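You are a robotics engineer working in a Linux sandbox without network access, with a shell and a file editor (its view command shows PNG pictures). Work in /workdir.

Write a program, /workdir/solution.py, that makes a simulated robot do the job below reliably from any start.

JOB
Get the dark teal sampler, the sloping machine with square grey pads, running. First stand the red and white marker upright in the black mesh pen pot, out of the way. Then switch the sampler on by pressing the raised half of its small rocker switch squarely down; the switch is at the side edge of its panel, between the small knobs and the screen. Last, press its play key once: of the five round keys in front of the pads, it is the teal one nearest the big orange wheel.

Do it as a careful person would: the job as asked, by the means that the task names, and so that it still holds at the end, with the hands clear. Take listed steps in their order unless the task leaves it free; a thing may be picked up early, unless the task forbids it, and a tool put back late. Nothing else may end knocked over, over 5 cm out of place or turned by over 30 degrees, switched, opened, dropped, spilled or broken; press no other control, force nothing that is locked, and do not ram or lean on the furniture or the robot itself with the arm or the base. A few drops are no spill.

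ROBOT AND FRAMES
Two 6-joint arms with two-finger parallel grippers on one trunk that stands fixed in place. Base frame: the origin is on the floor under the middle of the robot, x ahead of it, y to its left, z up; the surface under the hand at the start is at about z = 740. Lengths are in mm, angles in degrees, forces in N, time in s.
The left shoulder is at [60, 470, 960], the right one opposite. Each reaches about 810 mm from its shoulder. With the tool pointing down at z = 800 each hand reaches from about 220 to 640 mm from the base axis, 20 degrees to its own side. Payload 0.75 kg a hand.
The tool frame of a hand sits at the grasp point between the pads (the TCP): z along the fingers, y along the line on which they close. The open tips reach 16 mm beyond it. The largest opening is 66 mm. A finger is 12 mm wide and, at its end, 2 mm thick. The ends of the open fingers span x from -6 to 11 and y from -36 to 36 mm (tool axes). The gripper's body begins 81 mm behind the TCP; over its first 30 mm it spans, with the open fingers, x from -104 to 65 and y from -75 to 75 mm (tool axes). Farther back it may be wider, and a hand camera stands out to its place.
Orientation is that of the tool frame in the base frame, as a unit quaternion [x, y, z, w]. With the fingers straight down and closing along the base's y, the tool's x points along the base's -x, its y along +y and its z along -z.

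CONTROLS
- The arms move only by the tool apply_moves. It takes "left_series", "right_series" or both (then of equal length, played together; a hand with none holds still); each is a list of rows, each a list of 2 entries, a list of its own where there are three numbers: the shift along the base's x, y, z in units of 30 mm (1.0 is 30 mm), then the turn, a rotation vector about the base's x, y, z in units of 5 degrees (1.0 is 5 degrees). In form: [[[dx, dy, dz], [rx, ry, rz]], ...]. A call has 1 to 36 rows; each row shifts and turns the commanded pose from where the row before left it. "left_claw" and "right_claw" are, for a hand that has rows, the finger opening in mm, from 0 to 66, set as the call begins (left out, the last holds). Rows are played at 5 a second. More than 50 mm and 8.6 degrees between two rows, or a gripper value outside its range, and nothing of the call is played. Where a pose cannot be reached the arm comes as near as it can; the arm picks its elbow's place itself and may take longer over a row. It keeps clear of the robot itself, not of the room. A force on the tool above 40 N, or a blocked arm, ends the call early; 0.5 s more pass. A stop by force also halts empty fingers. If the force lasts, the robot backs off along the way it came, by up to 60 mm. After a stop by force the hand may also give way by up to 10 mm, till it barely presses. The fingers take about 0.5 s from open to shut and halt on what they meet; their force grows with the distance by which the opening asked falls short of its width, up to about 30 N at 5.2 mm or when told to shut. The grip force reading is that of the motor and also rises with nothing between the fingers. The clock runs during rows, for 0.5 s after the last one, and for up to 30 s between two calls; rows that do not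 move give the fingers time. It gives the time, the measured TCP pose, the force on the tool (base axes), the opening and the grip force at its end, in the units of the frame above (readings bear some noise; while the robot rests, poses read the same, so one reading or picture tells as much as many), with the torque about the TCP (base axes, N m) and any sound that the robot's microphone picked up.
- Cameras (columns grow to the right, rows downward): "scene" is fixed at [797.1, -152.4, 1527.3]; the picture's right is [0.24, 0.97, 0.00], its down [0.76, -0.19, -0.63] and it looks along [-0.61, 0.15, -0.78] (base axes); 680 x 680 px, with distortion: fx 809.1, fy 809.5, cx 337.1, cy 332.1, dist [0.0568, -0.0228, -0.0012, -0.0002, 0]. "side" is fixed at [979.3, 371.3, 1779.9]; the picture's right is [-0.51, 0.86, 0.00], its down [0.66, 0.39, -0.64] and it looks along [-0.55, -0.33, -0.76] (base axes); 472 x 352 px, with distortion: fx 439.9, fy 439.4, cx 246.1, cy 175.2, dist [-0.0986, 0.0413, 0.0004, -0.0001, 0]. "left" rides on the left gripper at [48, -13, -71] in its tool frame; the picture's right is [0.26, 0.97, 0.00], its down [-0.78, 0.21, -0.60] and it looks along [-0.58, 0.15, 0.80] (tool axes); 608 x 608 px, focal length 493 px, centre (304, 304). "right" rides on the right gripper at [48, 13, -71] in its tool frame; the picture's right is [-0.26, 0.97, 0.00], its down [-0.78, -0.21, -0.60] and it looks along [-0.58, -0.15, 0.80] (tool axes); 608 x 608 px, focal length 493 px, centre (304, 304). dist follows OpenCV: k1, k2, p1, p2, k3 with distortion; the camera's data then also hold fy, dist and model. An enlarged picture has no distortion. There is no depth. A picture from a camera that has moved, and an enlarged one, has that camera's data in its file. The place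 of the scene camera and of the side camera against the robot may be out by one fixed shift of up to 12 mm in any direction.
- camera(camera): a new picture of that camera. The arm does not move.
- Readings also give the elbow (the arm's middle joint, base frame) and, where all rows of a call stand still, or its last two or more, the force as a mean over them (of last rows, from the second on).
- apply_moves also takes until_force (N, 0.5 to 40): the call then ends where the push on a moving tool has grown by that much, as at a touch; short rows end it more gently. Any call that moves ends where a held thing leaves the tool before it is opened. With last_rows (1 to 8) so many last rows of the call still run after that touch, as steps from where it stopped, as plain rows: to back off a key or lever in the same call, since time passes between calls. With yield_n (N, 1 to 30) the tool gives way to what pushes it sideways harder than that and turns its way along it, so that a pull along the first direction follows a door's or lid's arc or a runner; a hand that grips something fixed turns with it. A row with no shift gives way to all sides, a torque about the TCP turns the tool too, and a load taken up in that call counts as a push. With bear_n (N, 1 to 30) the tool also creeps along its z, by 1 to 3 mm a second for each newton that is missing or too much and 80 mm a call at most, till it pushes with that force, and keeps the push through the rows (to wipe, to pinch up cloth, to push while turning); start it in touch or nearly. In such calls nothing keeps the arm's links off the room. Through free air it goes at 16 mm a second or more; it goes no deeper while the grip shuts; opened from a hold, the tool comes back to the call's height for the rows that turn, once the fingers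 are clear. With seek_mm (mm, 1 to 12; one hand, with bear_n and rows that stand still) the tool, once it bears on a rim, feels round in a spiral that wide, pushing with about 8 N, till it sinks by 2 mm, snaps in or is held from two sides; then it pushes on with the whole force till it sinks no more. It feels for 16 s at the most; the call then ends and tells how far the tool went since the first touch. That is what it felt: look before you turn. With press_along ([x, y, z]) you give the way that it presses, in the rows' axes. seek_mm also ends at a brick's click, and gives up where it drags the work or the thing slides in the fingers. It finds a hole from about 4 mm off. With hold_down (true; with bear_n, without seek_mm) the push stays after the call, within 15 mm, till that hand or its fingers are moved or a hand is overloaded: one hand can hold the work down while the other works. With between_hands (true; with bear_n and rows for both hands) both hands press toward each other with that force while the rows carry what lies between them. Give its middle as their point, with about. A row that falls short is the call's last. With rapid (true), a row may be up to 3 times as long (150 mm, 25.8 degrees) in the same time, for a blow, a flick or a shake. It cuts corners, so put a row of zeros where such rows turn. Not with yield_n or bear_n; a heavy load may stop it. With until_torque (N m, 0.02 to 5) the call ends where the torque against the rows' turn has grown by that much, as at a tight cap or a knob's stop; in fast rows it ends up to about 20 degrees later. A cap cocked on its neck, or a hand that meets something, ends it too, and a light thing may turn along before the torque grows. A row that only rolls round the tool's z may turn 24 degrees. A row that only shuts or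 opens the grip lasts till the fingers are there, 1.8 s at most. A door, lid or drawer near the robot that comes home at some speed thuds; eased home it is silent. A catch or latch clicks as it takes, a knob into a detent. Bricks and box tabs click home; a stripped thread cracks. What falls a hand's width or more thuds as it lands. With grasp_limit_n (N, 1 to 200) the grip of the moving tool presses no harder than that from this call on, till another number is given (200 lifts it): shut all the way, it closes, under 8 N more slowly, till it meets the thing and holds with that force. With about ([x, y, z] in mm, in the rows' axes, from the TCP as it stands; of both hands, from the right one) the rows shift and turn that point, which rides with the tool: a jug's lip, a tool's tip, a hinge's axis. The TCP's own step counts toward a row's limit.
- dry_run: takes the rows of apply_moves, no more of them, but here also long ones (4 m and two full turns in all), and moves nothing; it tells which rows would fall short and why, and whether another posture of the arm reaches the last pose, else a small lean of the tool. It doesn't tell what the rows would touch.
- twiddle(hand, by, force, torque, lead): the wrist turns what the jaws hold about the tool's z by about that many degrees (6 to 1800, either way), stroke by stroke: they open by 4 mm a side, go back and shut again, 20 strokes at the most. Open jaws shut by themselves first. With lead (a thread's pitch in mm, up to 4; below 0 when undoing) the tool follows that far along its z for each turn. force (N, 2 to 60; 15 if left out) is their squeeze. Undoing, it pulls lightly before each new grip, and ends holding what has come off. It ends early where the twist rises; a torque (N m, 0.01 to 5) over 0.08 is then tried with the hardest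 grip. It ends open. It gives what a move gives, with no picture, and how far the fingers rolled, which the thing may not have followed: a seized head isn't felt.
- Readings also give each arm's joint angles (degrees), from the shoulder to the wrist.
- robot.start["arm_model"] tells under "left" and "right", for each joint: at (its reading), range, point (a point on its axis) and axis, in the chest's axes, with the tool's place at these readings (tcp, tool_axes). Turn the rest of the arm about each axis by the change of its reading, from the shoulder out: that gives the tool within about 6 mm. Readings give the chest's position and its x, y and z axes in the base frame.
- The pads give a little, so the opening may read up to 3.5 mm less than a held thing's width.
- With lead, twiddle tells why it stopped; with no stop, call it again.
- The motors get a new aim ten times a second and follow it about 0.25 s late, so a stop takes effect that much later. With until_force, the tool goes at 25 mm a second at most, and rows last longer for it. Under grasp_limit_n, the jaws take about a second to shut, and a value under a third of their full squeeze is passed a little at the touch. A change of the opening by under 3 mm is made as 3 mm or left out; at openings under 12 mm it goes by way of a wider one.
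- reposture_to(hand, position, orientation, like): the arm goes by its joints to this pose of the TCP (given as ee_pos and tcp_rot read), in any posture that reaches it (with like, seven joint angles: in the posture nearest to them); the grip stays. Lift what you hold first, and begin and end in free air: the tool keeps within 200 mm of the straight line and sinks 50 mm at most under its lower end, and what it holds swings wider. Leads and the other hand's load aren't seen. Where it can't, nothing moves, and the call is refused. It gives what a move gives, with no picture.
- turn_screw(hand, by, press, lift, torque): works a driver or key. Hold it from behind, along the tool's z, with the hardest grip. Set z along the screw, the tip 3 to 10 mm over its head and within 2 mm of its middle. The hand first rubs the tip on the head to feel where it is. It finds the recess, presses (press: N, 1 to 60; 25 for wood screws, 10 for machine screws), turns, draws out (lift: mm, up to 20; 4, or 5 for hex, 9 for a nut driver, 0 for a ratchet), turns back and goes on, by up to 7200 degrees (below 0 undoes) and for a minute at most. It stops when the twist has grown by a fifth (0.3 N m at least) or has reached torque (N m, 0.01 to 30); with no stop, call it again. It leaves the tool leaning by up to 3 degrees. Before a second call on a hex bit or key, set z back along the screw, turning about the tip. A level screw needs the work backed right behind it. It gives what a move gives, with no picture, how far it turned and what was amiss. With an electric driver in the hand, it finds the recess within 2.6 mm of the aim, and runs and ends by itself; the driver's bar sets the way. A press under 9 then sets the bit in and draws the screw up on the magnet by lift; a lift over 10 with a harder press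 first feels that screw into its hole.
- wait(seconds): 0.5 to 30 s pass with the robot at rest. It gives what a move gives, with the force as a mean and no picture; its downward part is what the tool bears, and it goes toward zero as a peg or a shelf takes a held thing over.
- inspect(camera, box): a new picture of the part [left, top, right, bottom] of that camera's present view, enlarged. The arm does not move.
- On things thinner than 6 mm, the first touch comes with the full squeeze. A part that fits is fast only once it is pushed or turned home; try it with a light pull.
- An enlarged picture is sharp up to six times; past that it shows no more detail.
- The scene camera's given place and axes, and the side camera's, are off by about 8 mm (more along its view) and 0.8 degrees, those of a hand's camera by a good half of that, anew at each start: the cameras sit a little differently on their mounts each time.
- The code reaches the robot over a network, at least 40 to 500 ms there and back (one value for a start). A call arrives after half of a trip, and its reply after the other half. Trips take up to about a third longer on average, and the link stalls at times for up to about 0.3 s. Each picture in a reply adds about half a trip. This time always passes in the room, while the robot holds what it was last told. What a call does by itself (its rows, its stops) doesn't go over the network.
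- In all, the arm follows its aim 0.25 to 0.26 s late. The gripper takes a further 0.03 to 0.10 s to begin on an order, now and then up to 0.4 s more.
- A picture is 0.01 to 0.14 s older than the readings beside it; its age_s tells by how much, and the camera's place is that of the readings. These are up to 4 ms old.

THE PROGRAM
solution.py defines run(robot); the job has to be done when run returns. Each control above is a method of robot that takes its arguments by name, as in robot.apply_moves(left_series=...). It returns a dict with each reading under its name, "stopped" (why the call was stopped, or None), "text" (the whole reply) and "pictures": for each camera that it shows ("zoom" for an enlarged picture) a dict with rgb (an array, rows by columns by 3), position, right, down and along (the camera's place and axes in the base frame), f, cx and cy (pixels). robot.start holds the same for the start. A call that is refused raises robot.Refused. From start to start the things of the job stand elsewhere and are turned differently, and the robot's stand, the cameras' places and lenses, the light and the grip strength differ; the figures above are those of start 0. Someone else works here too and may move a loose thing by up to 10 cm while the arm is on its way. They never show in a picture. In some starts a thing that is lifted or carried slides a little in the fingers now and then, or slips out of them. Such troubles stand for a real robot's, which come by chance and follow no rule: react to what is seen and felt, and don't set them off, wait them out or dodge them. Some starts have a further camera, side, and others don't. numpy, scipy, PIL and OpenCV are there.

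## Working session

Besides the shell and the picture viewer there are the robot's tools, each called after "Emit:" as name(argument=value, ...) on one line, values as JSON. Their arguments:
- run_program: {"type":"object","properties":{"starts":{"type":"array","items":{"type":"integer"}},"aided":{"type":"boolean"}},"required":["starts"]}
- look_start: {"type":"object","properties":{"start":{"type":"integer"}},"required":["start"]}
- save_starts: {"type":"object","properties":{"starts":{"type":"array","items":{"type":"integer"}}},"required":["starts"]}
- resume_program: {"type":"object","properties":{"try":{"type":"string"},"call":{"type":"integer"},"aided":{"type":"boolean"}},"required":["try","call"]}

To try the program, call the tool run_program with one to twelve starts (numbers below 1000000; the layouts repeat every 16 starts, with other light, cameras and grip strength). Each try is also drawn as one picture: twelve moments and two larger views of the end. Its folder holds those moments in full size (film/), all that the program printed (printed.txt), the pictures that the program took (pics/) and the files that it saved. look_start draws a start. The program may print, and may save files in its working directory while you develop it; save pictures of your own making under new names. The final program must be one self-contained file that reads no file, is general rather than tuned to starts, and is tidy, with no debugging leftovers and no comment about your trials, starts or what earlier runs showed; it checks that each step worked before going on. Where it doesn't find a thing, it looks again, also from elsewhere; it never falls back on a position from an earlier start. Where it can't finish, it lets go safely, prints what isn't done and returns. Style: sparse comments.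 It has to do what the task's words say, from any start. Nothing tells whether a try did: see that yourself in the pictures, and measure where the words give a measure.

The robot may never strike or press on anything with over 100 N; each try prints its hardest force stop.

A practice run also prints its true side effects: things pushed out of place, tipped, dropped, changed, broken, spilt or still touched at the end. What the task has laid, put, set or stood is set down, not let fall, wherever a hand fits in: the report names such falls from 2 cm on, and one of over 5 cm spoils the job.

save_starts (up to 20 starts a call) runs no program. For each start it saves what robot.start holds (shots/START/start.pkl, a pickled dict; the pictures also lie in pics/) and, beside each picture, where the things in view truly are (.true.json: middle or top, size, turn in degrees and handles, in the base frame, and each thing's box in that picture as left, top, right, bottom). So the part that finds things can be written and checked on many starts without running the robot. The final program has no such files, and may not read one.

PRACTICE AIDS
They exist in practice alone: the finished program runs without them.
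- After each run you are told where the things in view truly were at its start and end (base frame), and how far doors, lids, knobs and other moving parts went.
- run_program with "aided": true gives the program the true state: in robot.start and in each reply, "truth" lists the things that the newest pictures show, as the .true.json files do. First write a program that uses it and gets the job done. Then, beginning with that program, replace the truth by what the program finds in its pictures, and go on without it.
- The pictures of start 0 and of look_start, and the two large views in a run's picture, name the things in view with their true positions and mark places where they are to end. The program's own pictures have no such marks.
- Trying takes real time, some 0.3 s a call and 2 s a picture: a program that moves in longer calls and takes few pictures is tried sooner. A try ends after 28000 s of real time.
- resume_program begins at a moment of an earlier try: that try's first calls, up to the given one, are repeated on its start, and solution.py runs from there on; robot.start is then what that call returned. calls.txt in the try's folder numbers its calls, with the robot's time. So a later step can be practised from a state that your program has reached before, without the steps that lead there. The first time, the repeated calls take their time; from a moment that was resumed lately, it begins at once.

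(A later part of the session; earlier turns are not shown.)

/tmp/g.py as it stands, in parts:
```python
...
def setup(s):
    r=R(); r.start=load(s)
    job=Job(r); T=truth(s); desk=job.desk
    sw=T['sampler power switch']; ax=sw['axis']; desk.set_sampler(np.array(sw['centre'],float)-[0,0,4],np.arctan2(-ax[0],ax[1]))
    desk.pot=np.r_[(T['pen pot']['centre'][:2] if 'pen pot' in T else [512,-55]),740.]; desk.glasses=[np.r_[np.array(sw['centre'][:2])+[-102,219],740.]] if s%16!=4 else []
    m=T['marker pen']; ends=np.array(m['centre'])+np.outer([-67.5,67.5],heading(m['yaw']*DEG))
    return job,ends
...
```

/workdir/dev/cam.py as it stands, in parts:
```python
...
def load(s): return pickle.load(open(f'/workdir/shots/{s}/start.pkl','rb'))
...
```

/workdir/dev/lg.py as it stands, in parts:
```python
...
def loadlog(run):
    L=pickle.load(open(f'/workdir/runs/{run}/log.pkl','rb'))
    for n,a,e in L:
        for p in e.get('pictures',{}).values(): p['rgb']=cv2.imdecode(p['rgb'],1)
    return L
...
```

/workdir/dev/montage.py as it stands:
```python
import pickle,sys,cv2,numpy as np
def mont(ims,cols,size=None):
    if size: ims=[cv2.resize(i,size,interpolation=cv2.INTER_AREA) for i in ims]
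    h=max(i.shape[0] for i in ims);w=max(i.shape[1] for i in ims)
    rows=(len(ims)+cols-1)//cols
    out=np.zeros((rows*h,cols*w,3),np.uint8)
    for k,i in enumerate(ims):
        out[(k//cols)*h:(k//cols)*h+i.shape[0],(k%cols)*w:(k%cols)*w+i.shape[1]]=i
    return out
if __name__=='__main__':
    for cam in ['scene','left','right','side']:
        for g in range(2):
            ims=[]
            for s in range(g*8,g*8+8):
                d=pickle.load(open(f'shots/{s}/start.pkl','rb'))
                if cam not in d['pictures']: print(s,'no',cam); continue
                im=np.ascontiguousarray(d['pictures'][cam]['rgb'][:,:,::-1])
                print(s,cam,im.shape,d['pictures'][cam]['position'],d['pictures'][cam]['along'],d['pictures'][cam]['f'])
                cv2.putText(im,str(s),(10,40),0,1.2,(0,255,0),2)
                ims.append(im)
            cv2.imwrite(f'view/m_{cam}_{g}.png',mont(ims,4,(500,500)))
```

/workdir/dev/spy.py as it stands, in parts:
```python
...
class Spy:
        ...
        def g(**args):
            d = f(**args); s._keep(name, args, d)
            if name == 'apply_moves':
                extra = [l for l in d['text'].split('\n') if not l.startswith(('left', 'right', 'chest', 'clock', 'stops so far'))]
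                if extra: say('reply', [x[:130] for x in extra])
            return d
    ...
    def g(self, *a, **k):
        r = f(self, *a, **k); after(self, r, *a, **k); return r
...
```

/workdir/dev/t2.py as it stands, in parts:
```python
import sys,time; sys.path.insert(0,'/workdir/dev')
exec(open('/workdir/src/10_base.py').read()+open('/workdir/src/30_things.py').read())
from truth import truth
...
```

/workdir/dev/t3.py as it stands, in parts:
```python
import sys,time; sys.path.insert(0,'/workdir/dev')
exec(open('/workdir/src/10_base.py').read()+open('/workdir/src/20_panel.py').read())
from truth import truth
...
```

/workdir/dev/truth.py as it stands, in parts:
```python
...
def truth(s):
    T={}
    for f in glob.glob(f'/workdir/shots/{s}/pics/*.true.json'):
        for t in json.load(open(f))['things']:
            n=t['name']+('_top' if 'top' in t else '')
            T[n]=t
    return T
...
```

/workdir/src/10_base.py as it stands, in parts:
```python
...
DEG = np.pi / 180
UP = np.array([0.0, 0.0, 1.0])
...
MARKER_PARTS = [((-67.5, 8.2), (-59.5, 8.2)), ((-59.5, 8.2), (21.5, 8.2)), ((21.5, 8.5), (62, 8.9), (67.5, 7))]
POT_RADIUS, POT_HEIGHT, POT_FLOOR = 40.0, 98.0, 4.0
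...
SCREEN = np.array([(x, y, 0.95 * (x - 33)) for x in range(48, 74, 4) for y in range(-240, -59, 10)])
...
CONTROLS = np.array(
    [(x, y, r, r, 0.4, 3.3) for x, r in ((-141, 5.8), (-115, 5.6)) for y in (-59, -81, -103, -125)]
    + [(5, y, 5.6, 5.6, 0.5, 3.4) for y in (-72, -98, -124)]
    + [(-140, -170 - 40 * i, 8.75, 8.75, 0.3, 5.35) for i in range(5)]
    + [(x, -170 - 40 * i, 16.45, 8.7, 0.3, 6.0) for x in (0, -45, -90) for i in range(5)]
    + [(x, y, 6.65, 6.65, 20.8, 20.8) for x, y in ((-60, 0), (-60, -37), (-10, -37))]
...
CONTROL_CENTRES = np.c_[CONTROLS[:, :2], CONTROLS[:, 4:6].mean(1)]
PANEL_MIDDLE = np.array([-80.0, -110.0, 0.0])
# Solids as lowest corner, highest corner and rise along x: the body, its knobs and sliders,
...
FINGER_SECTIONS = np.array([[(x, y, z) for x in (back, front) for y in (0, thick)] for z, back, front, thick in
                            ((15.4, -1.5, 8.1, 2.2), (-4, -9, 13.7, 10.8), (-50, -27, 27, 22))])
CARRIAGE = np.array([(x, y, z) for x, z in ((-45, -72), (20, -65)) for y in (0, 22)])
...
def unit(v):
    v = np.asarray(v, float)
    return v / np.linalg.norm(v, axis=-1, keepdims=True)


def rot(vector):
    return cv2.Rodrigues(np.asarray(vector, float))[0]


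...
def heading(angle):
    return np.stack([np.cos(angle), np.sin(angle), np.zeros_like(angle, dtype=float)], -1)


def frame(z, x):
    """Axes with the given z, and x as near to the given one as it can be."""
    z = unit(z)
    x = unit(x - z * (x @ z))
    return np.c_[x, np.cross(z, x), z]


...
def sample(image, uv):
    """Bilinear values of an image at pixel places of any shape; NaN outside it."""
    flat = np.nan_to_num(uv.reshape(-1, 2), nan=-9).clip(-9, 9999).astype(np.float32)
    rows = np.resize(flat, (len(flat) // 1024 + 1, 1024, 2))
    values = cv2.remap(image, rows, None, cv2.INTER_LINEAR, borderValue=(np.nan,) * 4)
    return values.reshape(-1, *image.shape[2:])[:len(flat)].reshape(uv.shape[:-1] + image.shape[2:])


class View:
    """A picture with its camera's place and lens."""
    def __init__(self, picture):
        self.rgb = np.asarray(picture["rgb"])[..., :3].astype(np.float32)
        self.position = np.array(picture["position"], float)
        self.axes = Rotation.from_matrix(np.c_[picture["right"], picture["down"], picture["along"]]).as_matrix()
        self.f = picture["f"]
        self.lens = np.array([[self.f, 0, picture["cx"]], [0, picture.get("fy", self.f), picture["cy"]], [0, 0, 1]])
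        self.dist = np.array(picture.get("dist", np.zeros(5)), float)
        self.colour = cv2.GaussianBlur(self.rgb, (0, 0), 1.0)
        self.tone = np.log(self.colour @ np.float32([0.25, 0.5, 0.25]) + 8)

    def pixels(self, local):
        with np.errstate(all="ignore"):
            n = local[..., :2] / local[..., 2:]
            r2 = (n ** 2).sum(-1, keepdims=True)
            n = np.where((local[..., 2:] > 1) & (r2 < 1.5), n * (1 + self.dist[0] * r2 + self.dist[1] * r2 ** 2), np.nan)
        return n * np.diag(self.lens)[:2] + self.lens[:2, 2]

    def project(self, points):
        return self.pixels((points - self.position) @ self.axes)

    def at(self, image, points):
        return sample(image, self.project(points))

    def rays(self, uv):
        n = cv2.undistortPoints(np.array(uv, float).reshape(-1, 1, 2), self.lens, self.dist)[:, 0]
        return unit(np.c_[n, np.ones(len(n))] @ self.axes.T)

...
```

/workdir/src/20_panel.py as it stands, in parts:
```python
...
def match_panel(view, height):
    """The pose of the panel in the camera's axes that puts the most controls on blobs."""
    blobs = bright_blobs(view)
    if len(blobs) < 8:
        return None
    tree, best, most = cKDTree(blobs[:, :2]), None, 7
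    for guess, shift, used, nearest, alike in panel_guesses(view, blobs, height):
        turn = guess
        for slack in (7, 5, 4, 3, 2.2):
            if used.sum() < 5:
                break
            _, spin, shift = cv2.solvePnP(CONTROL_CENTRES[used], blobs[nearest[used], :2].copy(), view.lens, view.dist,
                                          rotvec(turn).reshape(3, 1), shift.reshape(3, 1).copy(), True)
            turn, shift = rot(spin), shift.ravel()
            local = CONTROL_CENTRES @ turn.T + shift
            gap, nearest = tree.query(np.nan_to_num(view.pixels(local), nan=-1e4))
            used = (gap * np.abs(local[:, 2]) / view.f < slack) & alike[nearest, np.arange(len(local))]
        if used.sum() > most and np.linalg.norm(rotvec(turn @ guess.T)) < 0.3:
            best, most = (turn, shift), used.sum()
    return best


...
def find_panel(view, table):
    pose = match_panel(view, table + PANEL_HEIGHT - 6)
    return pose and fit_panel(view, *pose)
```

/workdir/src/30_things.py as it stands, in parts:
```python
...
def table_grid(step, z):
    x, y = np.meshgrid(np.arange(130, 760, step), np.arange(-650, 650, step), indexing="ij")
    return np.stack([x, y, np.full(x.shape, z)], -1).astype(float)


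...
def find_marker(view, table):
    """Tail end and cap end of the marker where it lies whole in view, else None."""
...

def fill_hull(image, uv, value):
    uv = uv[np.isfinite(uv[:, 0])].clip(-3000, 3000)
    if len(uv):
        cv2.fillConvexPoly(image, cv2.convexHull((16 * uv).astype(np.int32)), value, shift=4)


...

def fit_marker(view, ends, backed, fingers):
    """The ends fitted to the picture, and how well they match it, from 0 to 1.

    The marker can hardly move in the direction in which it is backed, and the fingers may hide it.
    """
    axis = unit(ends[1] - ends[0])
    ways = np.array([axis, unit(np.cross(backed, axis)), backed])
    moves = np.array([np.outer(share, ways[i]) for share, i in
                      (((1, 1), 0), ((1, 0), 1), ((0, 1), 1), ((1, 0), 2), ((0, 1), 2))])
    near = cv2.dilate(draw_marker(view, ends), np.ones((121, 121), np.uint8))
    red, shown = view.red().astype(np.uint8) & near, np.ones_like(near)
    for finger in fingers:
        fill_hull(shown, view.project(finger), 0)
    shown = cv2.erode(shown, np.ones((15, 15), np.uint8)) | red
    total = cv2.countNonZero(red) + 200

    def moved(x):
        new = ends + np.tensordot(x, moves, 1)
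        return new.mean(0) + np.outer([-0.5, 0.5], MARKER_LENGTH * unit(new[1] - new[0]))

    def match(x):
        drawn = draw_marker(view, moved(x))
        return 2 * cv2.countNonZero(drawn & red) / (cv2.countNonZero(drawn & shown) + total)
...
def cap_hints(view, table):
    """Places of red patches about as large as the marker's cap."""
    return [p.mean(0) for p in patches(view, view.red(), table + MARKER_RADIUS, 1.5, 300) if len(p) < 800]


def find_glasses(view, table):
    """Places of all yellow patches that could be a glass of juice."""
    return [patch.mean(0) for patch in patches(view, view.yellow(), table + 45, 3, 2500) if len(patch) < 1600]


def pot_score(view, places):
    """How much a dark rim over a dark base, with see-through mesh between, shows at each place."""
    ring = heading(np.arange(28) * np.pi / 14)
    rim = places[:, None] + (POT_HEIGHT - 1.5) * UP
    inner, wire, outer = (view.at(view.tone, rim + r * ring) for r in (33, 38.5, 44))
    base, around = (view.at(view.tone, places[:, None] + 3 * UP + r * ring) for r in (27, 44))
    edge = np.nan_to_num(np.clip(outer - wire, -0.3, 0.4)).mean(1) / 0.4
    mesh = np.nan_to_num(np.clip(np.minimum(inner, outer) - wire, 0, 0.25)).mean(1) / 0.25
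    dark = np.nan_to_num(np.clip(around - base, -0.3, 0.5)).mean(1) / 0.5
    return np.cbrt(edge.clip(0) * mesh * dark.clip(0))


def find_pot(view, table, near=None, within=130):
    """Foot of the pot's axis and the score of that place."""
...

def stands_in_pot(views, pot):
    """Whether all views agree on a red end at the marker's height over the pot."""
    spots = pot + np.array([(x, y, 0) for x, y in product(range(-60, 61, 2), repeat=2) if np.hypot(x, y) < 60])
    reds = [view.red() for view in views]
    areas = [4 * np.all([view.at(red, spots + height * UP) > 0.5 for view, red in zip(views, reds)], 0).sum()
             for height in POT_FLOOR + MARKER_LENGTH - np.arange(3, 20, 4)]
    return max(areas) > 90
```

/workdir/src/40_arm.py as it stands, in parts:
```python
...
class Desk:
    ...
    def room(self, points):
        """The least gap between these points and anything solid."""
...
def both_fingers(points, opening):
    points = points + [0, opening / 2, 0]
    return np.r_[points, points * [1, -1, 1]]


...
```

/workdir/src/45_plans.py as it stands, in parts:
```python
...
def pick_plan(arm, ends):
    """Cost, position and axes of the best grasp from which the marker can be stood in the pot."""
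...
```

```bash
cd /workdir && ls dev shots | head -80 && cat dev/lg.py dev/pics.py dev/truth.py /tmp/g.py
```

```text
dev:
ba.py
cam.py
e1.py
e2.py
e3.py
e4.py
err.py
err2.py
fake.py
fing.py
kin.py
lag.py
lg.py
m1.py
m2.py
montage.py
panel.py
pics.py
show.py
spy.py
t1.py
t2.py
t3.py
truth.py
x1.py
x2.py
x3.py
x4.py
xlib.py

shots:
0
1
10
11
12
13
14
15
16
17
18
19
2
20
21
22
23
24
25
26
27
28
29
3
30
31
36
4
5
52
6
68
7
8
84
9
import sys,pickle,glob; sys.path.insert(0,'/workdir/dev')
for f in sorted(glob.glob('/workdir/src/*.py')): exec(open(f).read())
np.set_printoptions(suppress=True,precision=2,linewidth=220)
def loadlog(run):
    L=pickle.load(open(f'/workdir/runs/{run}/log.pkl','rb'))
    for n,a,e in L:
        for p in e.get('pictures',{}).values(): p['rgb']=cv2.imdecode(p['rgb'],1)
    return L
class Stub:
    def __init__(s,L): s.start=L[0][2]
def arms(L):
    d=Desk(); return {h:Arm(Stub(L),h,d) for h in('left','right')}
def torque(a,e):
    p,R,P,S=a.chain(e['arm']['read']); h=a.side
    return np.cross(S,p-P)@np.array(e[h+'_force'])/1000+S@np.array(e[h+'_moment'])
import sys,glob,cv2; sys.path.insert(0,'/workdir/dev')
from montage import mont
run,pat,cols,size=sys.argv[1],sys.argv[2],int(sys.argv[3]),int(sys.argv[4])
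F=sorted(glob.glob(f'/workdir/runs/{run}/pics/*{pat}.png'))
if len(sys.argv)>5: F=eval('F['+sys.argv[5]+']') if ':' in sys.argv[5] else [F[int(i)] for i in sys.argv[5].split(',')]
ims=[]
for f in F:
    im=cv2.resize(cv2.imread(f),(size,size),interpolation=cv2.INTER_AREA); cv2.putText(im,f.split('/')[-1][:-4],(5,18),0,0.55,(0,255,0),1); ims.append(im)
cv2.imwrite('/workdir/view/a.png',mont(ims,cols)); print(len(ims))
import json,glob,pickle,numpy as np
def truth(s):
    T={}
    for f in glob.glob(f'/workdir/shots/{s}/pics/*.true.json'):
        for t in json.load(open(f))['things']:
            n=t['name']+('_top' if 'top' in t else '')
            T[n]=t
    return T
if __name__=='__main__':
    names=set()
    for s in range(16):
        T=truth(s); names|=set(T)
        d=pickle.load(open(f'shots/{s}/start.pkl','rb'))
        m=T.get('marker pen');p=T.get('pen pot');sw=T.get('sampler power switch');k=T.get('sampler play key');w=T.get('sampler tempo wheel')
        print(s,'M',m and (m['centre'],m['yaw'],m['size']),'P',p and (p['centre'],p['size']))
        print('    SW',sw and (sw['centre'],sw['handles'],sw['axis'],sw['now']),'K',k and (k['handles'],k['axis']),'W',w and w['handles'])
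        print('    L',d['left_ee_pos'],d['left_opening'],'R',d['right_ee_pos'],d['right_opening'],d['chest position'],d['arm_model']['left']['point'][1])
    print(names)
import sys,pickle,time; sys.path.insert(0,'/workdir/dev')
import numpy as np
from cam import load
from truth import truth
from lg import *
class R:
    class Refused(Exception): pass
def setup(s):
    r=R(); r.start=load(s)
    job=Job(r); T=truth(s); desk=job.desk
    sw=T['sampler power switch']; ax=sw['axis']; desk.set_sampler(np.array(sw['centre'],float)-[0,0,4],np.arctan2(-ax[0],ax[1]))
    desk.pot=np.r_[(T['pen pot']['centre'][:2] if 'pen pot' in T else [512,-55]),740.]; desk.glasses=[np.r_[np.array(sw['centre'][:2])+[-102,219],740.]] if s%16!=4 else []
    m=T['marker pen']; ends=np.array(m['centre'])+np.outer([-67.5,67.5],heading(m['yaw']*DEG))
    return job,ends
if __name__=='__main__':
  for s in range(16):
    job,ends=setup(s); o=[]
    for arm in job.arms:
        t=time.time(); cost,p,Rr=pick_plan(arm,ends)
        if p is None: o.append('none'); continue
        held=(ends-p)@Rr; c,pp,RR=stand_plan(arm,held)
        o.append('cost %.0f slant %.0f lean %.0f capup %d body %.0f | place %.0f az %.0f %.1fs'%(cost,np.arcsin(abs(held[1,2]-held[0,2])/135)/DEG,np.arcsin(Rr[2,1])/DEG,np.linalg.norm(held[1])<50,hand_gap(arm,arm.solve(p,Rr)),c,np.arctan2(RR[1,2],RR[0,2])/DEG,time.time()-t))
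    print(s,'   ||  '.join(o))
    if s in(0,1,3,4,9,13):
        for P,S in((ROCKER,ROCKER_STYLES),(PLAY_KEY,KEY_STYLES)):
            for arm in job.arms:
                t=time.time(); c,A,tip=press_plan(arm,P,S); print('      ',arm.side,'%.1f'%c,A is not None and A[:,2]@job.desk.axes,tip,'%.1fs'%(time.time()-t), len(arm.viewpoints(job.desk.on_panel(PANEL_MIDDLE),290)))
```

```bash
cd /workdir && cat > /tmp/h.py <<'E'
import sys; sys.path.insert(0,'/workdir/dev')
from lg import *
from montage import mont
ims=[]
for run in ['022_start2','022_start3','022_start4','022_start8','022_start13']:
    L=loadlog(run); k=0
    for i,(n,a,e) in enumerate(L):
        s=e.get('snap')
        if s and len(s['load']):
            im=np.ascontiguousarray(e['pictures'][s['side']]['rgb'][...,::-1]).copy()
            v=View(e['pictures'][s['side']]); v.position,v.axes=s['pos'],s['axes']
            for h in (3,97):
                for p in v.project(s['pot']+h*UP+39*heading(np.arange(30)*np.pi/15)):
                    if np.isfinite(p).all(): cv2.circle(im,tuple(p.astype(int)),2,(0,255,0),-1)
            im=cv2.resize(im,(360,360),interpolation=cv2.INTER_AREA); cv2.putText(im,'%s #%d %.2f'%(run[4:],i,pot_score(v,s['pot'][None])[0]),(5,18),0,0.55,(0,255,255),1)
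            if k<3: ims.append(im)
            k+=1
ims=[ims[3*j+i] for i in range(3) for j in range(5)]
cv2.imwrite('view/a.png',mont(ims,5))
E
python3 /tmp/h.py
```

```text
(no output)
```

View /workdir/view/a.png

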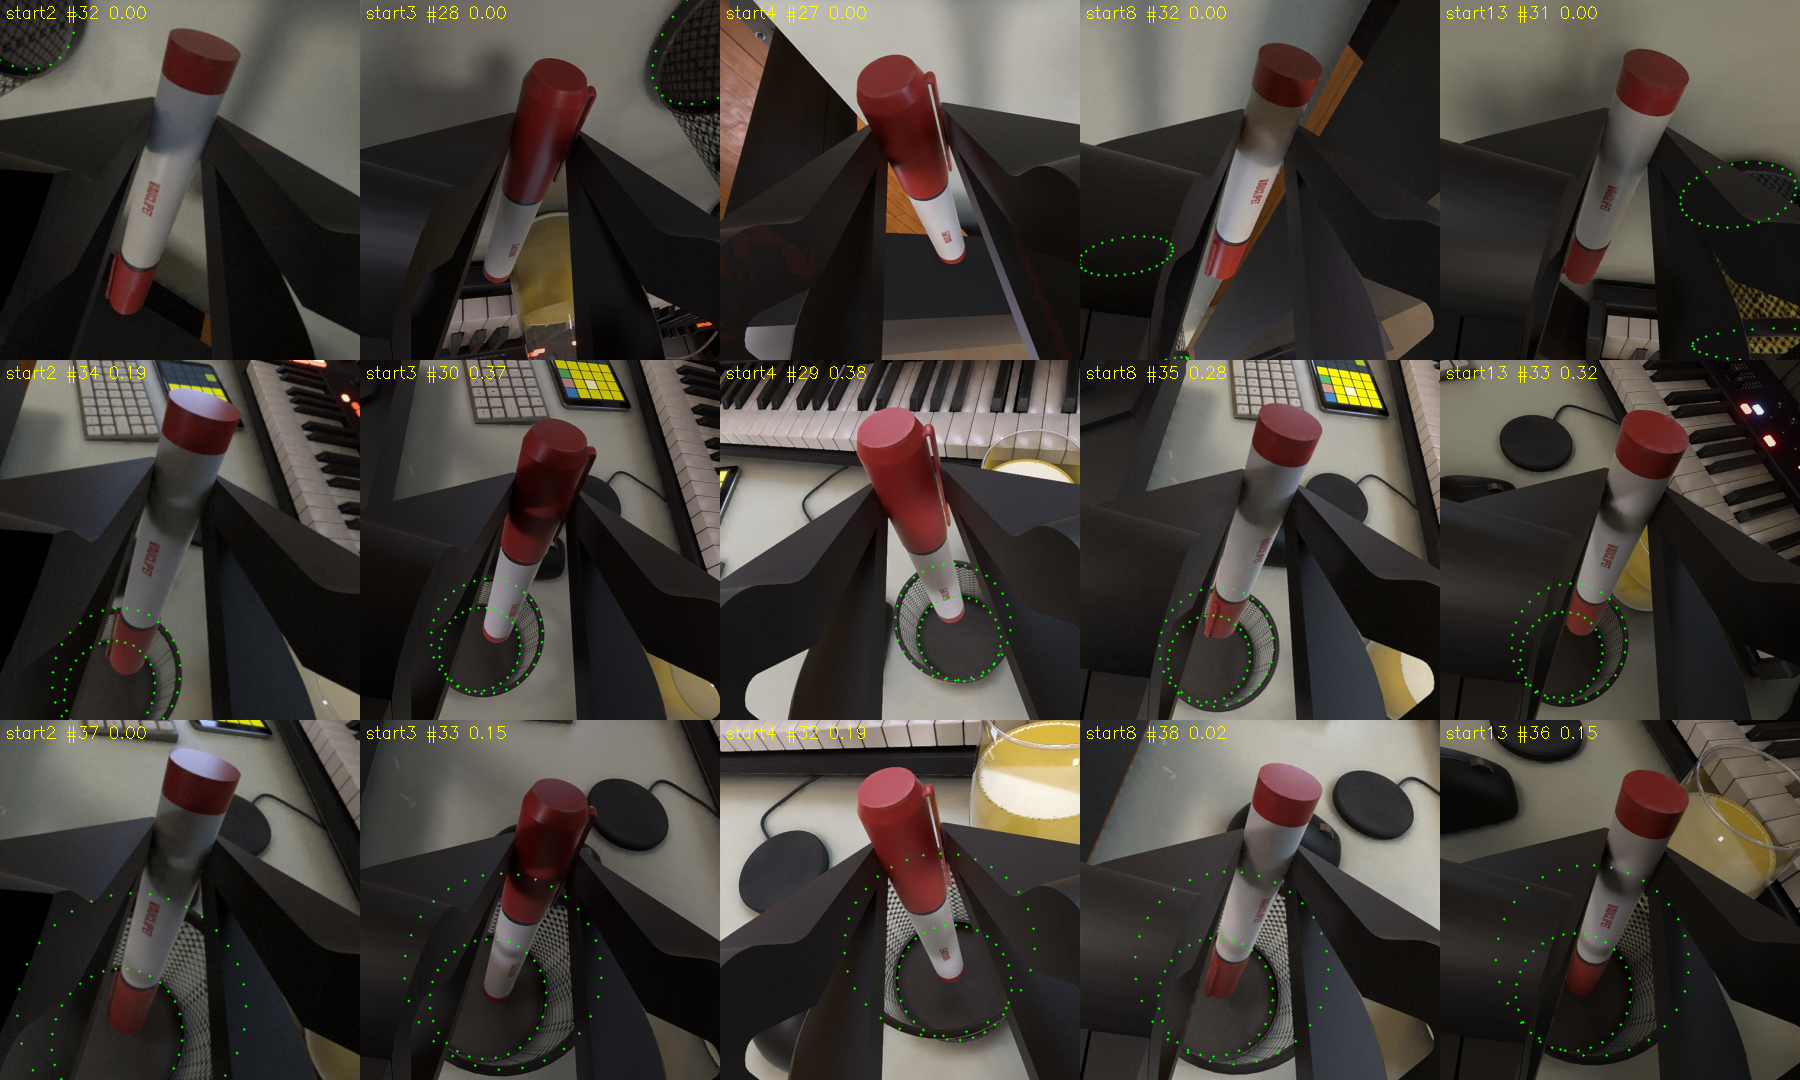

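```bash
cd /workdir && python3 - <<'E'
import re
p='src/10_base.py'; s=open(p).read()
s=s.replace("PANEL_MIDDLE =","LANDMARKS = CONTROLS[:, 1] > -150  # the pads repeat, so only these tell one row from the next\nPANEL_MIDDLE =")
open(p,'w').write(s)
p='src/20_panel.py'; s=open(p).read()
s=s.replace("if used.sum() > most and np.linalg.norm","if used.sum() > most and used[LANDMARKS].sum() > 4 and np.linalg.norm")
open(p,'w').write(s)
E
cat > dev/t4.py <<'E'
import sys; sys.path.insert(0,'/workdir/dev')
from lg import *
from cam import load
from truth import truth
import os
for s in sorted(map(int,os.listdir('/workdir/shots'))):
    d=load(s); T=truth(s); o=[]
    sw=np.array(T['sampler power switch']['centre']) if 'sampler power switch' in T else np.zeros(3)
    for c,p in d['pictures'].items():
        v=View(p); f=find_panel(v,740); t=c[:2]+':'
        if f: t+='P%d'%np.linalg.norm(v.position+v.axes@f[1]-sw)
        m=find_marker(v,740)
        if m is not None: t+=' M%d'%(np.linalg.norm((m.mean(0)-T['marker pen']['centre'])[:2]) if 'marker pen' in T else -1)
        else:
            h=cap_hints(v,740)
            if h: t+=' h'+','.join('%d'%np.linalg.norm((x-T['marker pen']['centre'])[:2]) for x in h)
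        pl,sc=find_pot(v,740)
        if sc>0.4: t+=' O%d/%.2f'%(np.linalg.norm((pl-T['pen pot']['centre'])[:2]) if 'pen pot' in T else -1,sc)
        if c in('scene','side'): t+=' G%d'%len(find_glasses(v,740))
        o.append(t.ljust(32))
    print('%2d'%s,''.join(o),flush=True)
E
python3 dev/t4.py
```

```text
 0 sc:P21 M16 O16/0.71 G1          ri:P5                           le: O15/0.59                    si:P7 h56 O8/0.52 G1            
 1 sc:P15 M14 O12/0.61 G1          ri:P20                          le: M5 O8/0.75                  si:P16 h46 O429/0.40 G2         
 2 sc:P19 M20 O22/0.75 G1          ri:P25                          le: O2/0.68                     si: h41 O9/0.42 G2              
 3 sc: M17 O6/0.50 G2              ri:P11                          le: h456,493,443                si:P13 M11 O19/0.55 G1          
 4 sc:P16 M0 O-1/0.56 G1           ri:P22                          le:                             si: h46 O-1/0.49 G1             
 5 sc:P21 h50 O15/0.57 G1          ri:P9                           le: h64 O43/0.51                si: h53 O18/0.52 G2             
 6 sc: M11 O14/0.46 G1             ri:P14                          le:                             si:P13 h44,482 G1               
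 7 sc:P34 M14 O23/0.46 G2          ri:P14                          le: M10                         si: h37 G1                      
 8 sc:P18 h29 O18/0.74 G2          ri:P26                          le: h589                        si:P7 h36 O7/0.60 G1            
 9 sc:P11 M10 O11/0.75 G0          ri:P17                          le: O21/0.72                    si:P16 h55 O18/0.61 G1          
10 sc: M7 O12/0.48 G1              ri:P12                          le: h59                         si:P20 M16 O26/0.42 G2          
11 sc:P18 M22 O27/0.43 G2          ri:P32                          le: M20 O25/0.45                si:P18 M12 O15/0.74 G1          
12 sc:P23 M8 O16/0.60 G1           ri:P22                          le:                             si:P20 h59 O22/0.50 G1          
13 sc: M29 O29/0.71 G1             ri:P4                           le: h43 O11/0.77                si:P10 h33 O12/0.49 G2          
14 sc:P26 h32 O16/0.65 G2          ri:P42                          le: h568 O10/0.46               si:P17 h39 O8/0.54 G1           
15 sc:P23 M12 O12/0.75 G1          ri:P19                          le: h33 O8/0.60                 si: h34 G2                      
16 sc:P17 M15 O18/0.59 G2          ri:P12                          le: h607 O444/0.40              si:P16 M16 O15/0.69 G1          
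17 sc:P10 M10 O11/0.52 G1          ri:P19                          le: M5 O7/0.74                  si:P7 h42 G2                    
18 sc: M8 O-1/0.68 G1              ri:P20                          le: h506,554 O-1/0.69           si: M7 O-1/0.61 G1              
19 sc: M20 O13/0.65 G1             ri:P26                          le:                             si:P21 h60 G2                   
20 sc:P14 M10 O-1/0.76 G1          ri:P27                          le: h20 O-1/0.50                si:P8 M6 O-1/0.40 G1            
21 sc:P19 M13 O-1/0.61 G1          ri:P8                           le: M39 O-1/0.42                si: h40 O-1/0.68 G0             
22 sc:P13 M1 G1                    ri:P13                          le: h36,502,544                 si:P19 h44 G1                   
23 sc:P21 M31 O38/0.67 G2          ri:P3 h34                       le: M7                          si: h39 G2                      
24 sc:P17 M19 O20/0.68 G1          ri:P28                          le: h589                        si:P13 M4 O13/0.47 G2           
25 sc:P25 h37 O8/0.50 G1           ri:P9                           le: O18/0.69                    si:P22 M18 O20/0.68 G1          
26 sc:P19 M5 O-1/0.44 G1           ri:P10                          le: h49,536,576 O-1/0.44        si: h39 G2                      
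27 sc:P15 M11 O11/0.71 G1          ri:P21                          le:                             si:P17 h48 G2                   
28 sc: M15 O18/0.59 G1             ri:P35                          le: h34 O8/0.53                 si: h48 O22/0.45 G1             
29 sc:P21 M15 G1                   ri:P7 h45                       le: h45 O10/0.71                si:P27 h23 O15/0.50 G2          
30 sc: M4 O7/0.70 G1               ri:P51                          le: h566                        si:P17 h46 O5/0.66 G1           
31 sc:P22 M26 O34/0.71 G2          ri:P22 M28                      le: h32 O12/0.52                si:P17 h45 O14/0.58 G1          
36 sc: M31 O-1/0.49 G1             ri:P24                          le:                             si: h43 O-1/0.55 G1             
52 sc:P15 M12 O9/0.44 G1           ri:P25                          le: h29 O34/0.69                si: h47 G1                      
68 sc: M10 O-1/0.66 G1             ri:P26                          le: h24 O-1/0.73                si:P16 h37 O-1/0.43 G1          
84 sc: M11 O-1/0.57 G1             ri:P22                          le:                             si: h41 G1                      
```

```bash
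cd /workdir && cat > /tmp/gl.py <<'E'
import sys; sys.path.insert(0,'/workdir/dev')
from lg import *
for run in ['022_start2','022_start3','022_start4','022_start8','022_start13']:
    L=loadlog(run); o=[]
    S=[e['snap'] for n,a,e in L if 'snap' in e]
    for i,(n,a,e) in enumerate(L):
        s=e.get('snap')
        if s:
            v=View(e['pictures'][s['side']]); f=find_panel(v,740)
            if not f: continue
            scr,pads=(sample(v.tone,v.pixels(P@f[0].T+f[1])) for P in (SCREEN,CONTROL_CENTRES[CONTROLS[:,2]>16]))
            o.append('#%d%s %.2f(%d)'%(i,s['side'][0],np.nanmedian(scr)-np.nanmedian(pads),np.isfinite(scr).mean()*100))
    print(run,*o)
E
python3 /tmp/gl.py 2>&1 | grep -v Warn
```

```text
  o.append('#%d%s %.2f(%d)'%(i,s['side'][0],np.nanmedian(scr)-np.nanmedian(pads),np.isfinite(scr).mean()*100))
022_start2 #6l -0.91(100) #9l nan(0) #11l -0.86(19) #14l -0.80(99) #52l 0.89(100) #57r 1.10(13) #59r 1.00(21) #61r 0.84(87) #64r 1.10(7)
022_start3 #6l -0.80(84) #8l -0.81(100) #11l -0.78(11) #13l -0.63(80) #44r 0.44(20) #51r 0.33(24) #53r -0.11(42) #55r -0.50(100) #57r -0.47(100) #61r -0.49(94)
022_start4 #3r -0.37(100) #6r 0.51(38) #9r nan(0) #11r -0.70(59) #49r 0.81(100)
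022_start8 #6l -0.82(100) #9l -0.82(4) #11l -0.83(27) #14l -0.70(100) #54l 0.89(100) #59r 0.66(100) #61r 1.03(81) #63r 1.15(72)
022_start13 #6l -0.89(59) #8l -0.89(100) #11l -0.86(14) #13l -0.70(81) #55r -0.88(69) #57r -0.92(96) #59r -0.61(100) #61r -0.64(100) #65r -0.99(100)
```

```bash
cd /workdir && grep -h "MARK\|find_marker\|LOST" runs/021_start2/notes.txt runs/021_start13/notes.txt | cut -c1-170; ls runs/021_start2; cat runs/021_start2/printed.txt | head -20; cat shots/2/pics/000_scene.true.json | python3 -c "
import json,sys
for t in json.load(sys.stdin)['things']: print({k:v for k,v in t.items() if k in('name','centre','size','yaw','top')})"
```

```text
calls.txt
film
film.png
log.pkl
notes.txt
pics
printed.txt
solution.py
lost
calls 44 pics 17 cpu 6
{'name': 'marker pen', 'centre': [304.0, 139.0, 749.0], 'size': [135.0, 20.0, 18.0], 'yaw': -158.0}
{'name': 'pen pot', 'top': [305.0, 251.0, 744.0], 'size': [55.0, 55.0], 'yaw': 153.0}
{'name': 'sampler power switch', 'centre': [568.0, 17.0, 822.0]}
{'name': 'sampler play key', 'centre': [514.0, -196.0, 807.0]}
{'name': 'pen pot', 'centre': [305.0, 251.0, 789.0], 'size': [80.0, 80.0, 98.0], 'yaw': 153.0}
{'name': 'sampler tempo wheel', 'centre': [464.0, -50.0, 814.0]}
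{'name': 'sampler bar key', 'centre': [466.0, -96.0, 806.0]}
{'name': 'sampler step key', 'centre': [475.0, -116.0, 806.0]}
{'name': 'sampler loop key', 'centre': [489.0, -85.0, 808.0]}
{'name': 'sampler tap key', 'centre': [485.0, -136.0, 806.0]}
{'name': 'sampler song key', 'centre': [499.0, -105.0, 808.0]}
{'name': 'drinking glass', 'centre': [466.0, 236.0, 799.0], 'size': [90.0, 88.0, 119.0], 'yaw': -90.0}
{'name': 'sampler record gain knob', 'centre': [513.0, -9.0, 823.0]}
{'name': 'sampler undo key', 'centre': [494.0, -155.0, 806.0]}
{'name': 'sampler trim key', 'centre': [508.0, -125.0, 808.0]}
{'name': 'sampler volume knob', 'centre': [529.0, -42.0, 823.0]}
```

```bash
cd /workdir && cat > dev/cover.py <<'E'
import sys,time; sys.path.insert(0,'/tmp'); 
exec(open('/tmp/g.py').read().split("if __name__")[0])
rng=np.random.default_rng(int(sys.argv[1])); bad=0; n=0
for s in range(16):
    job,ends=setup(s); o=[]
    k=0
    while k<5:
        c=ends.mean(0)+rng.uniform(40,100)*heading(rng.uniform(0,6.28)); e=c+(ends-ends.mean(0))@rot(rng.uniform(-0.5,0.5)*UP).T
        pts=np.linspace(*e,12)+30*UP
        if job.desk.room(pts)<20: continue
        k+=1; n+=1
        cs=[pick_plan(arm,e)[0] for arm in job.arms]
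        o.append('%.0f'%min(cs))
        if min(cs)==np.inf:
            bad+=1; o[-1]+='(%d,%d/%d pot %d)'%(*c[:2],np.arctan2(*(e[1]-e[0])[1::-1])/DEG,np.linalg.norm((pts-job.desk.pot)[:,:2],axis=1).min())
    print(s,*o,flush=True)
print(bad,n)
E
cp /tmp/g.py dev/g.py; time python3 dev/cover.py 0
```

```text
0 61 14 34 22 19
1 3 3 21 3 6
2 3 9 9 9 45
3 7 36 19 42 6
4 7 7 13 8 8
5 11 11 10 8 31
6 23 31 22 8 23
7 8 4 3 20 9
8 18 3 33 27 34
9 37 7 49 14 4
10 29 8 70 5 10
11 5 87 inf(272,179/-160 pot 86) 5 20
12 18 18 31 29 18
13 36 23 16 46 20
14 4 19 19 15 39
15 28 13 4 19 23
1 80
real	0m54.700s
user	0m54.714s
sys	0m0.080s
```

```bash
cd /workdir && python3 - <<'E'
p='src/10_base.py'; s=open(p).read()
s=s.replace('''        self.tone = np.log(self.colour @ np.float32([0.25, 0.5, 0.25]) + 8)
''','''        self.tone = np.log(self.colour @ np.float32([0.25, 0.5, 0.25]) + 8)
        self.beyond = self.tone.copy()  # the tone, without what the hand hides
''')
s=s.replace('''    def rays(self, uv):''','''    def fill(self, image, points, value):
        """Paint the outline of a convex solid into an image."""
        uv = self.project(points)
        uv = uv[np.isfinite(uv[:, 0])].clip(-3000, 3000)
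        if len(uv):
            cv2.fillConvexPoly(image, cv2.convexHull((16 * uv).astype(np.int32)), value, shift=4)

    def hide(self, solids):
        mask = np.zeros(self.tone.shape, np.uint8)
        for points in solids:
            self.fill(mask, points, 1)
        self.beyond[cv2.dilate(mask, np.ones((15, 15), np.uint8)) > 0] = np.nan

    def rays(self, uv):''')
open(p,'w').write(s)

p='src/30_things.py'; s=open(p).read()
a=s.index('def fill_hull'); b=s.index('def fit_marker')
s=s[:a]+'''def marker_parts(ends):
    """Points on the outlines of the tail, the barrel and the cap of a marker with these ends."""
    axis = unit(ends[1] - ends[0])
    ring = heading(np.arange(20) * np.pi / 10) @ frame(axis, np.eye(3)[np.abs(axis).argmin()]).T
    return [np.concatenate([ends.mean(0) + s * axis + r * ring for s, r in part]) for part in MARKER_PARTS]


def draw_marker(view, ends):
    """Where the red parts of a marker with these ends would show."""
    image = np.zeros(view.tone.shape, np.uint8)
    far_to_near = 1 if (view.position - ends.mean(0)) @ (ends[1] - ends[0]) > 0 else -1
    for points, red in zip(marker_parts(ends)[::far_to_near], (1, 0, 1)):
        view.fill(image, points, red)
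    return image


'''+s[b:]
s=s.replace('def fit_marker(view, ends, backed, fingers):','def fit_marker(view, ends, backed):')
s=s.replace('''    """The ends fitted to the picture, and how well they match it, from 0 to 1.

    The marker can hardly move in the direction in which it is backed, and the fingers may hide it.
    """''','''    """The ends fitted to the picture, hardly moving in the backed direction, and the match from 0 to 1."""''')
s=s.replace('''    red, shown = view.red().astype(np.uint8) & near, np.ones_like(near)
    for finger in fingers:
        fill_hull(shown, view.project(finger), 0)
    shown = cv2.erode(shown, np.ones((15, 15), np.uint8)) | red
''','''    red = view.red().astype(np.uint8) & near
    shown = np.isfinite(view.beyond) | red
''')
a=s.index('def pot_score'); b=s.index('def stands_in_pot')
s=s[:a]+'''def pot_score(view, places, share):
    """How much a dark rim over a dark base, with see-through mesh between, shows at each place.

    The score is full if that share of the pot's outline is in view.
    """
    ring = heading(np.arange(36) * np.pi / 18)
    rim = places[:, None] + (POT_HEIGHT - 1.5) * UP
    inner, wire, outer = (view.at(view.beyond, rim + r * ring) for r in (33, 38.5, 44))
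    base, around = (view.at(view.beyond, places[:, None] + 3 * UP + r * ring) for r in (27, 44))
    signs = np.array([np.clip((outer - wire) / 0.4, -0.75, 1), np.clip((np.minimum(inner, outer) - wire) / 0.25, 0, 1),
                      np.clip((around - base) / 0.5, -0.6, 1)])
    means = np.nansum(signs, 2) / np.maximum(np.isfinite(signs).sum(2), share * len(ring))
    return np.cbrt(means.clip(0).prod(0))


def find_pot(view, table, near=None, within=130, share=1.0):
    """Foot of the pot's axis and the score of that place."""
    places = table_grid(3, table).reshape(-1, 3)
    if near is not None:
        places = places[np.linalg.norm((places - near)[:, :2], axis=1) < within]
    places = places[view.at(view.tone, places) < np.percentile(view.tone, 85) - 0.3 * share]
    if not len(places):
        return None, 0.0
    rough = places[np.argsort(-pot_score(view, places, share))[:40]]
    fine = np.array([(x, y, 0) for x, y in product(range(-2, 3), repeat=2)])
    places = (rough[:, None] + fine).reshape(-1, 3)
    score = pot_score(view, places, share)
    return places[score.argmax()], float(score.max())


'''+s[b:]
open(p,'w').write(s)
E
cat > /tmp/h.py <<'E'
import sys; sys.path.insert(0,'/workdir/dev')
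from lg import *
from montage import mont
ims=[]
for run in ['022_start2','022_start3','022_start4','022_start8','022_start13']:
    L=loadlog(run); k=0
    for i,(n,a,e) in enumerate(L):
        s=e.get('snap')
        if s and len(s['load']):
            k+=1
            if k!=2: continue
            v=View(e['pictures'][s['side']]); v.position,v.axes=s['pos'],s['axes']
            p,R=s['pose']
            v.hide(np.split(p+both_fingers(np.r_[FINGER_SECTIONS.reshape(-1, 3), CARRIAGE],s['opening'])@R.T,2))
            ends,m=fit_marker(v,p+s['load'][[0,-1]]@R.T,R[:,1])
            v.hide(marker_parts(ends))
            im=(np.ascontiguousarray(v.rgb[...,::-1])/255)**0.6*255
            im[np.isnan(v.beyond)]+=[50,0,0]; im=im.clip(0,255).astype(np.uint8)
            pot,sc=find_pot(v,s['table'],s['pot'],25,0.3)
            others=[find_pot(v,s['table'],s['pot']+d*heading(a),25,0.3)[1] for d in (45,60,90) for a in np.arange(8)*np.pi/4]
            print(run,pot-s['pot'],sc,np.array(others).reshape(3,8).max(1))
            for h in (3,97):
                for q in v.project(pot+h*UP+39*heading(np.arange(30)*np.pi/15)):
                    if np.isfinite(q).all(): cv2.circle(im,tuple(q.astype(int)),2,(0,255,0),-1)
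            ims.append(im)
cv2.imwrite('view/a.png',mont(ims,3))
E
python3 /tmp/h.py
```

```text
022_start2 [-1. -1.  0.] 0.5033110373106808 [0.27 0.23 0.15]
022_start3 [ 1. -1.  0.] 0.8115307890133646 [0.29 0.25 0.12]
022_start4 [-15. -12.   0.] 0.5200873616484213 [0.52 0.21 0.11]
022_start8 [ 23. -11.   0.] 0.11665935647174752 [0.15 0.11 0.  ]
022_start13 [-24. -12.   0.] 0.0 [0. 0. 0.]
```

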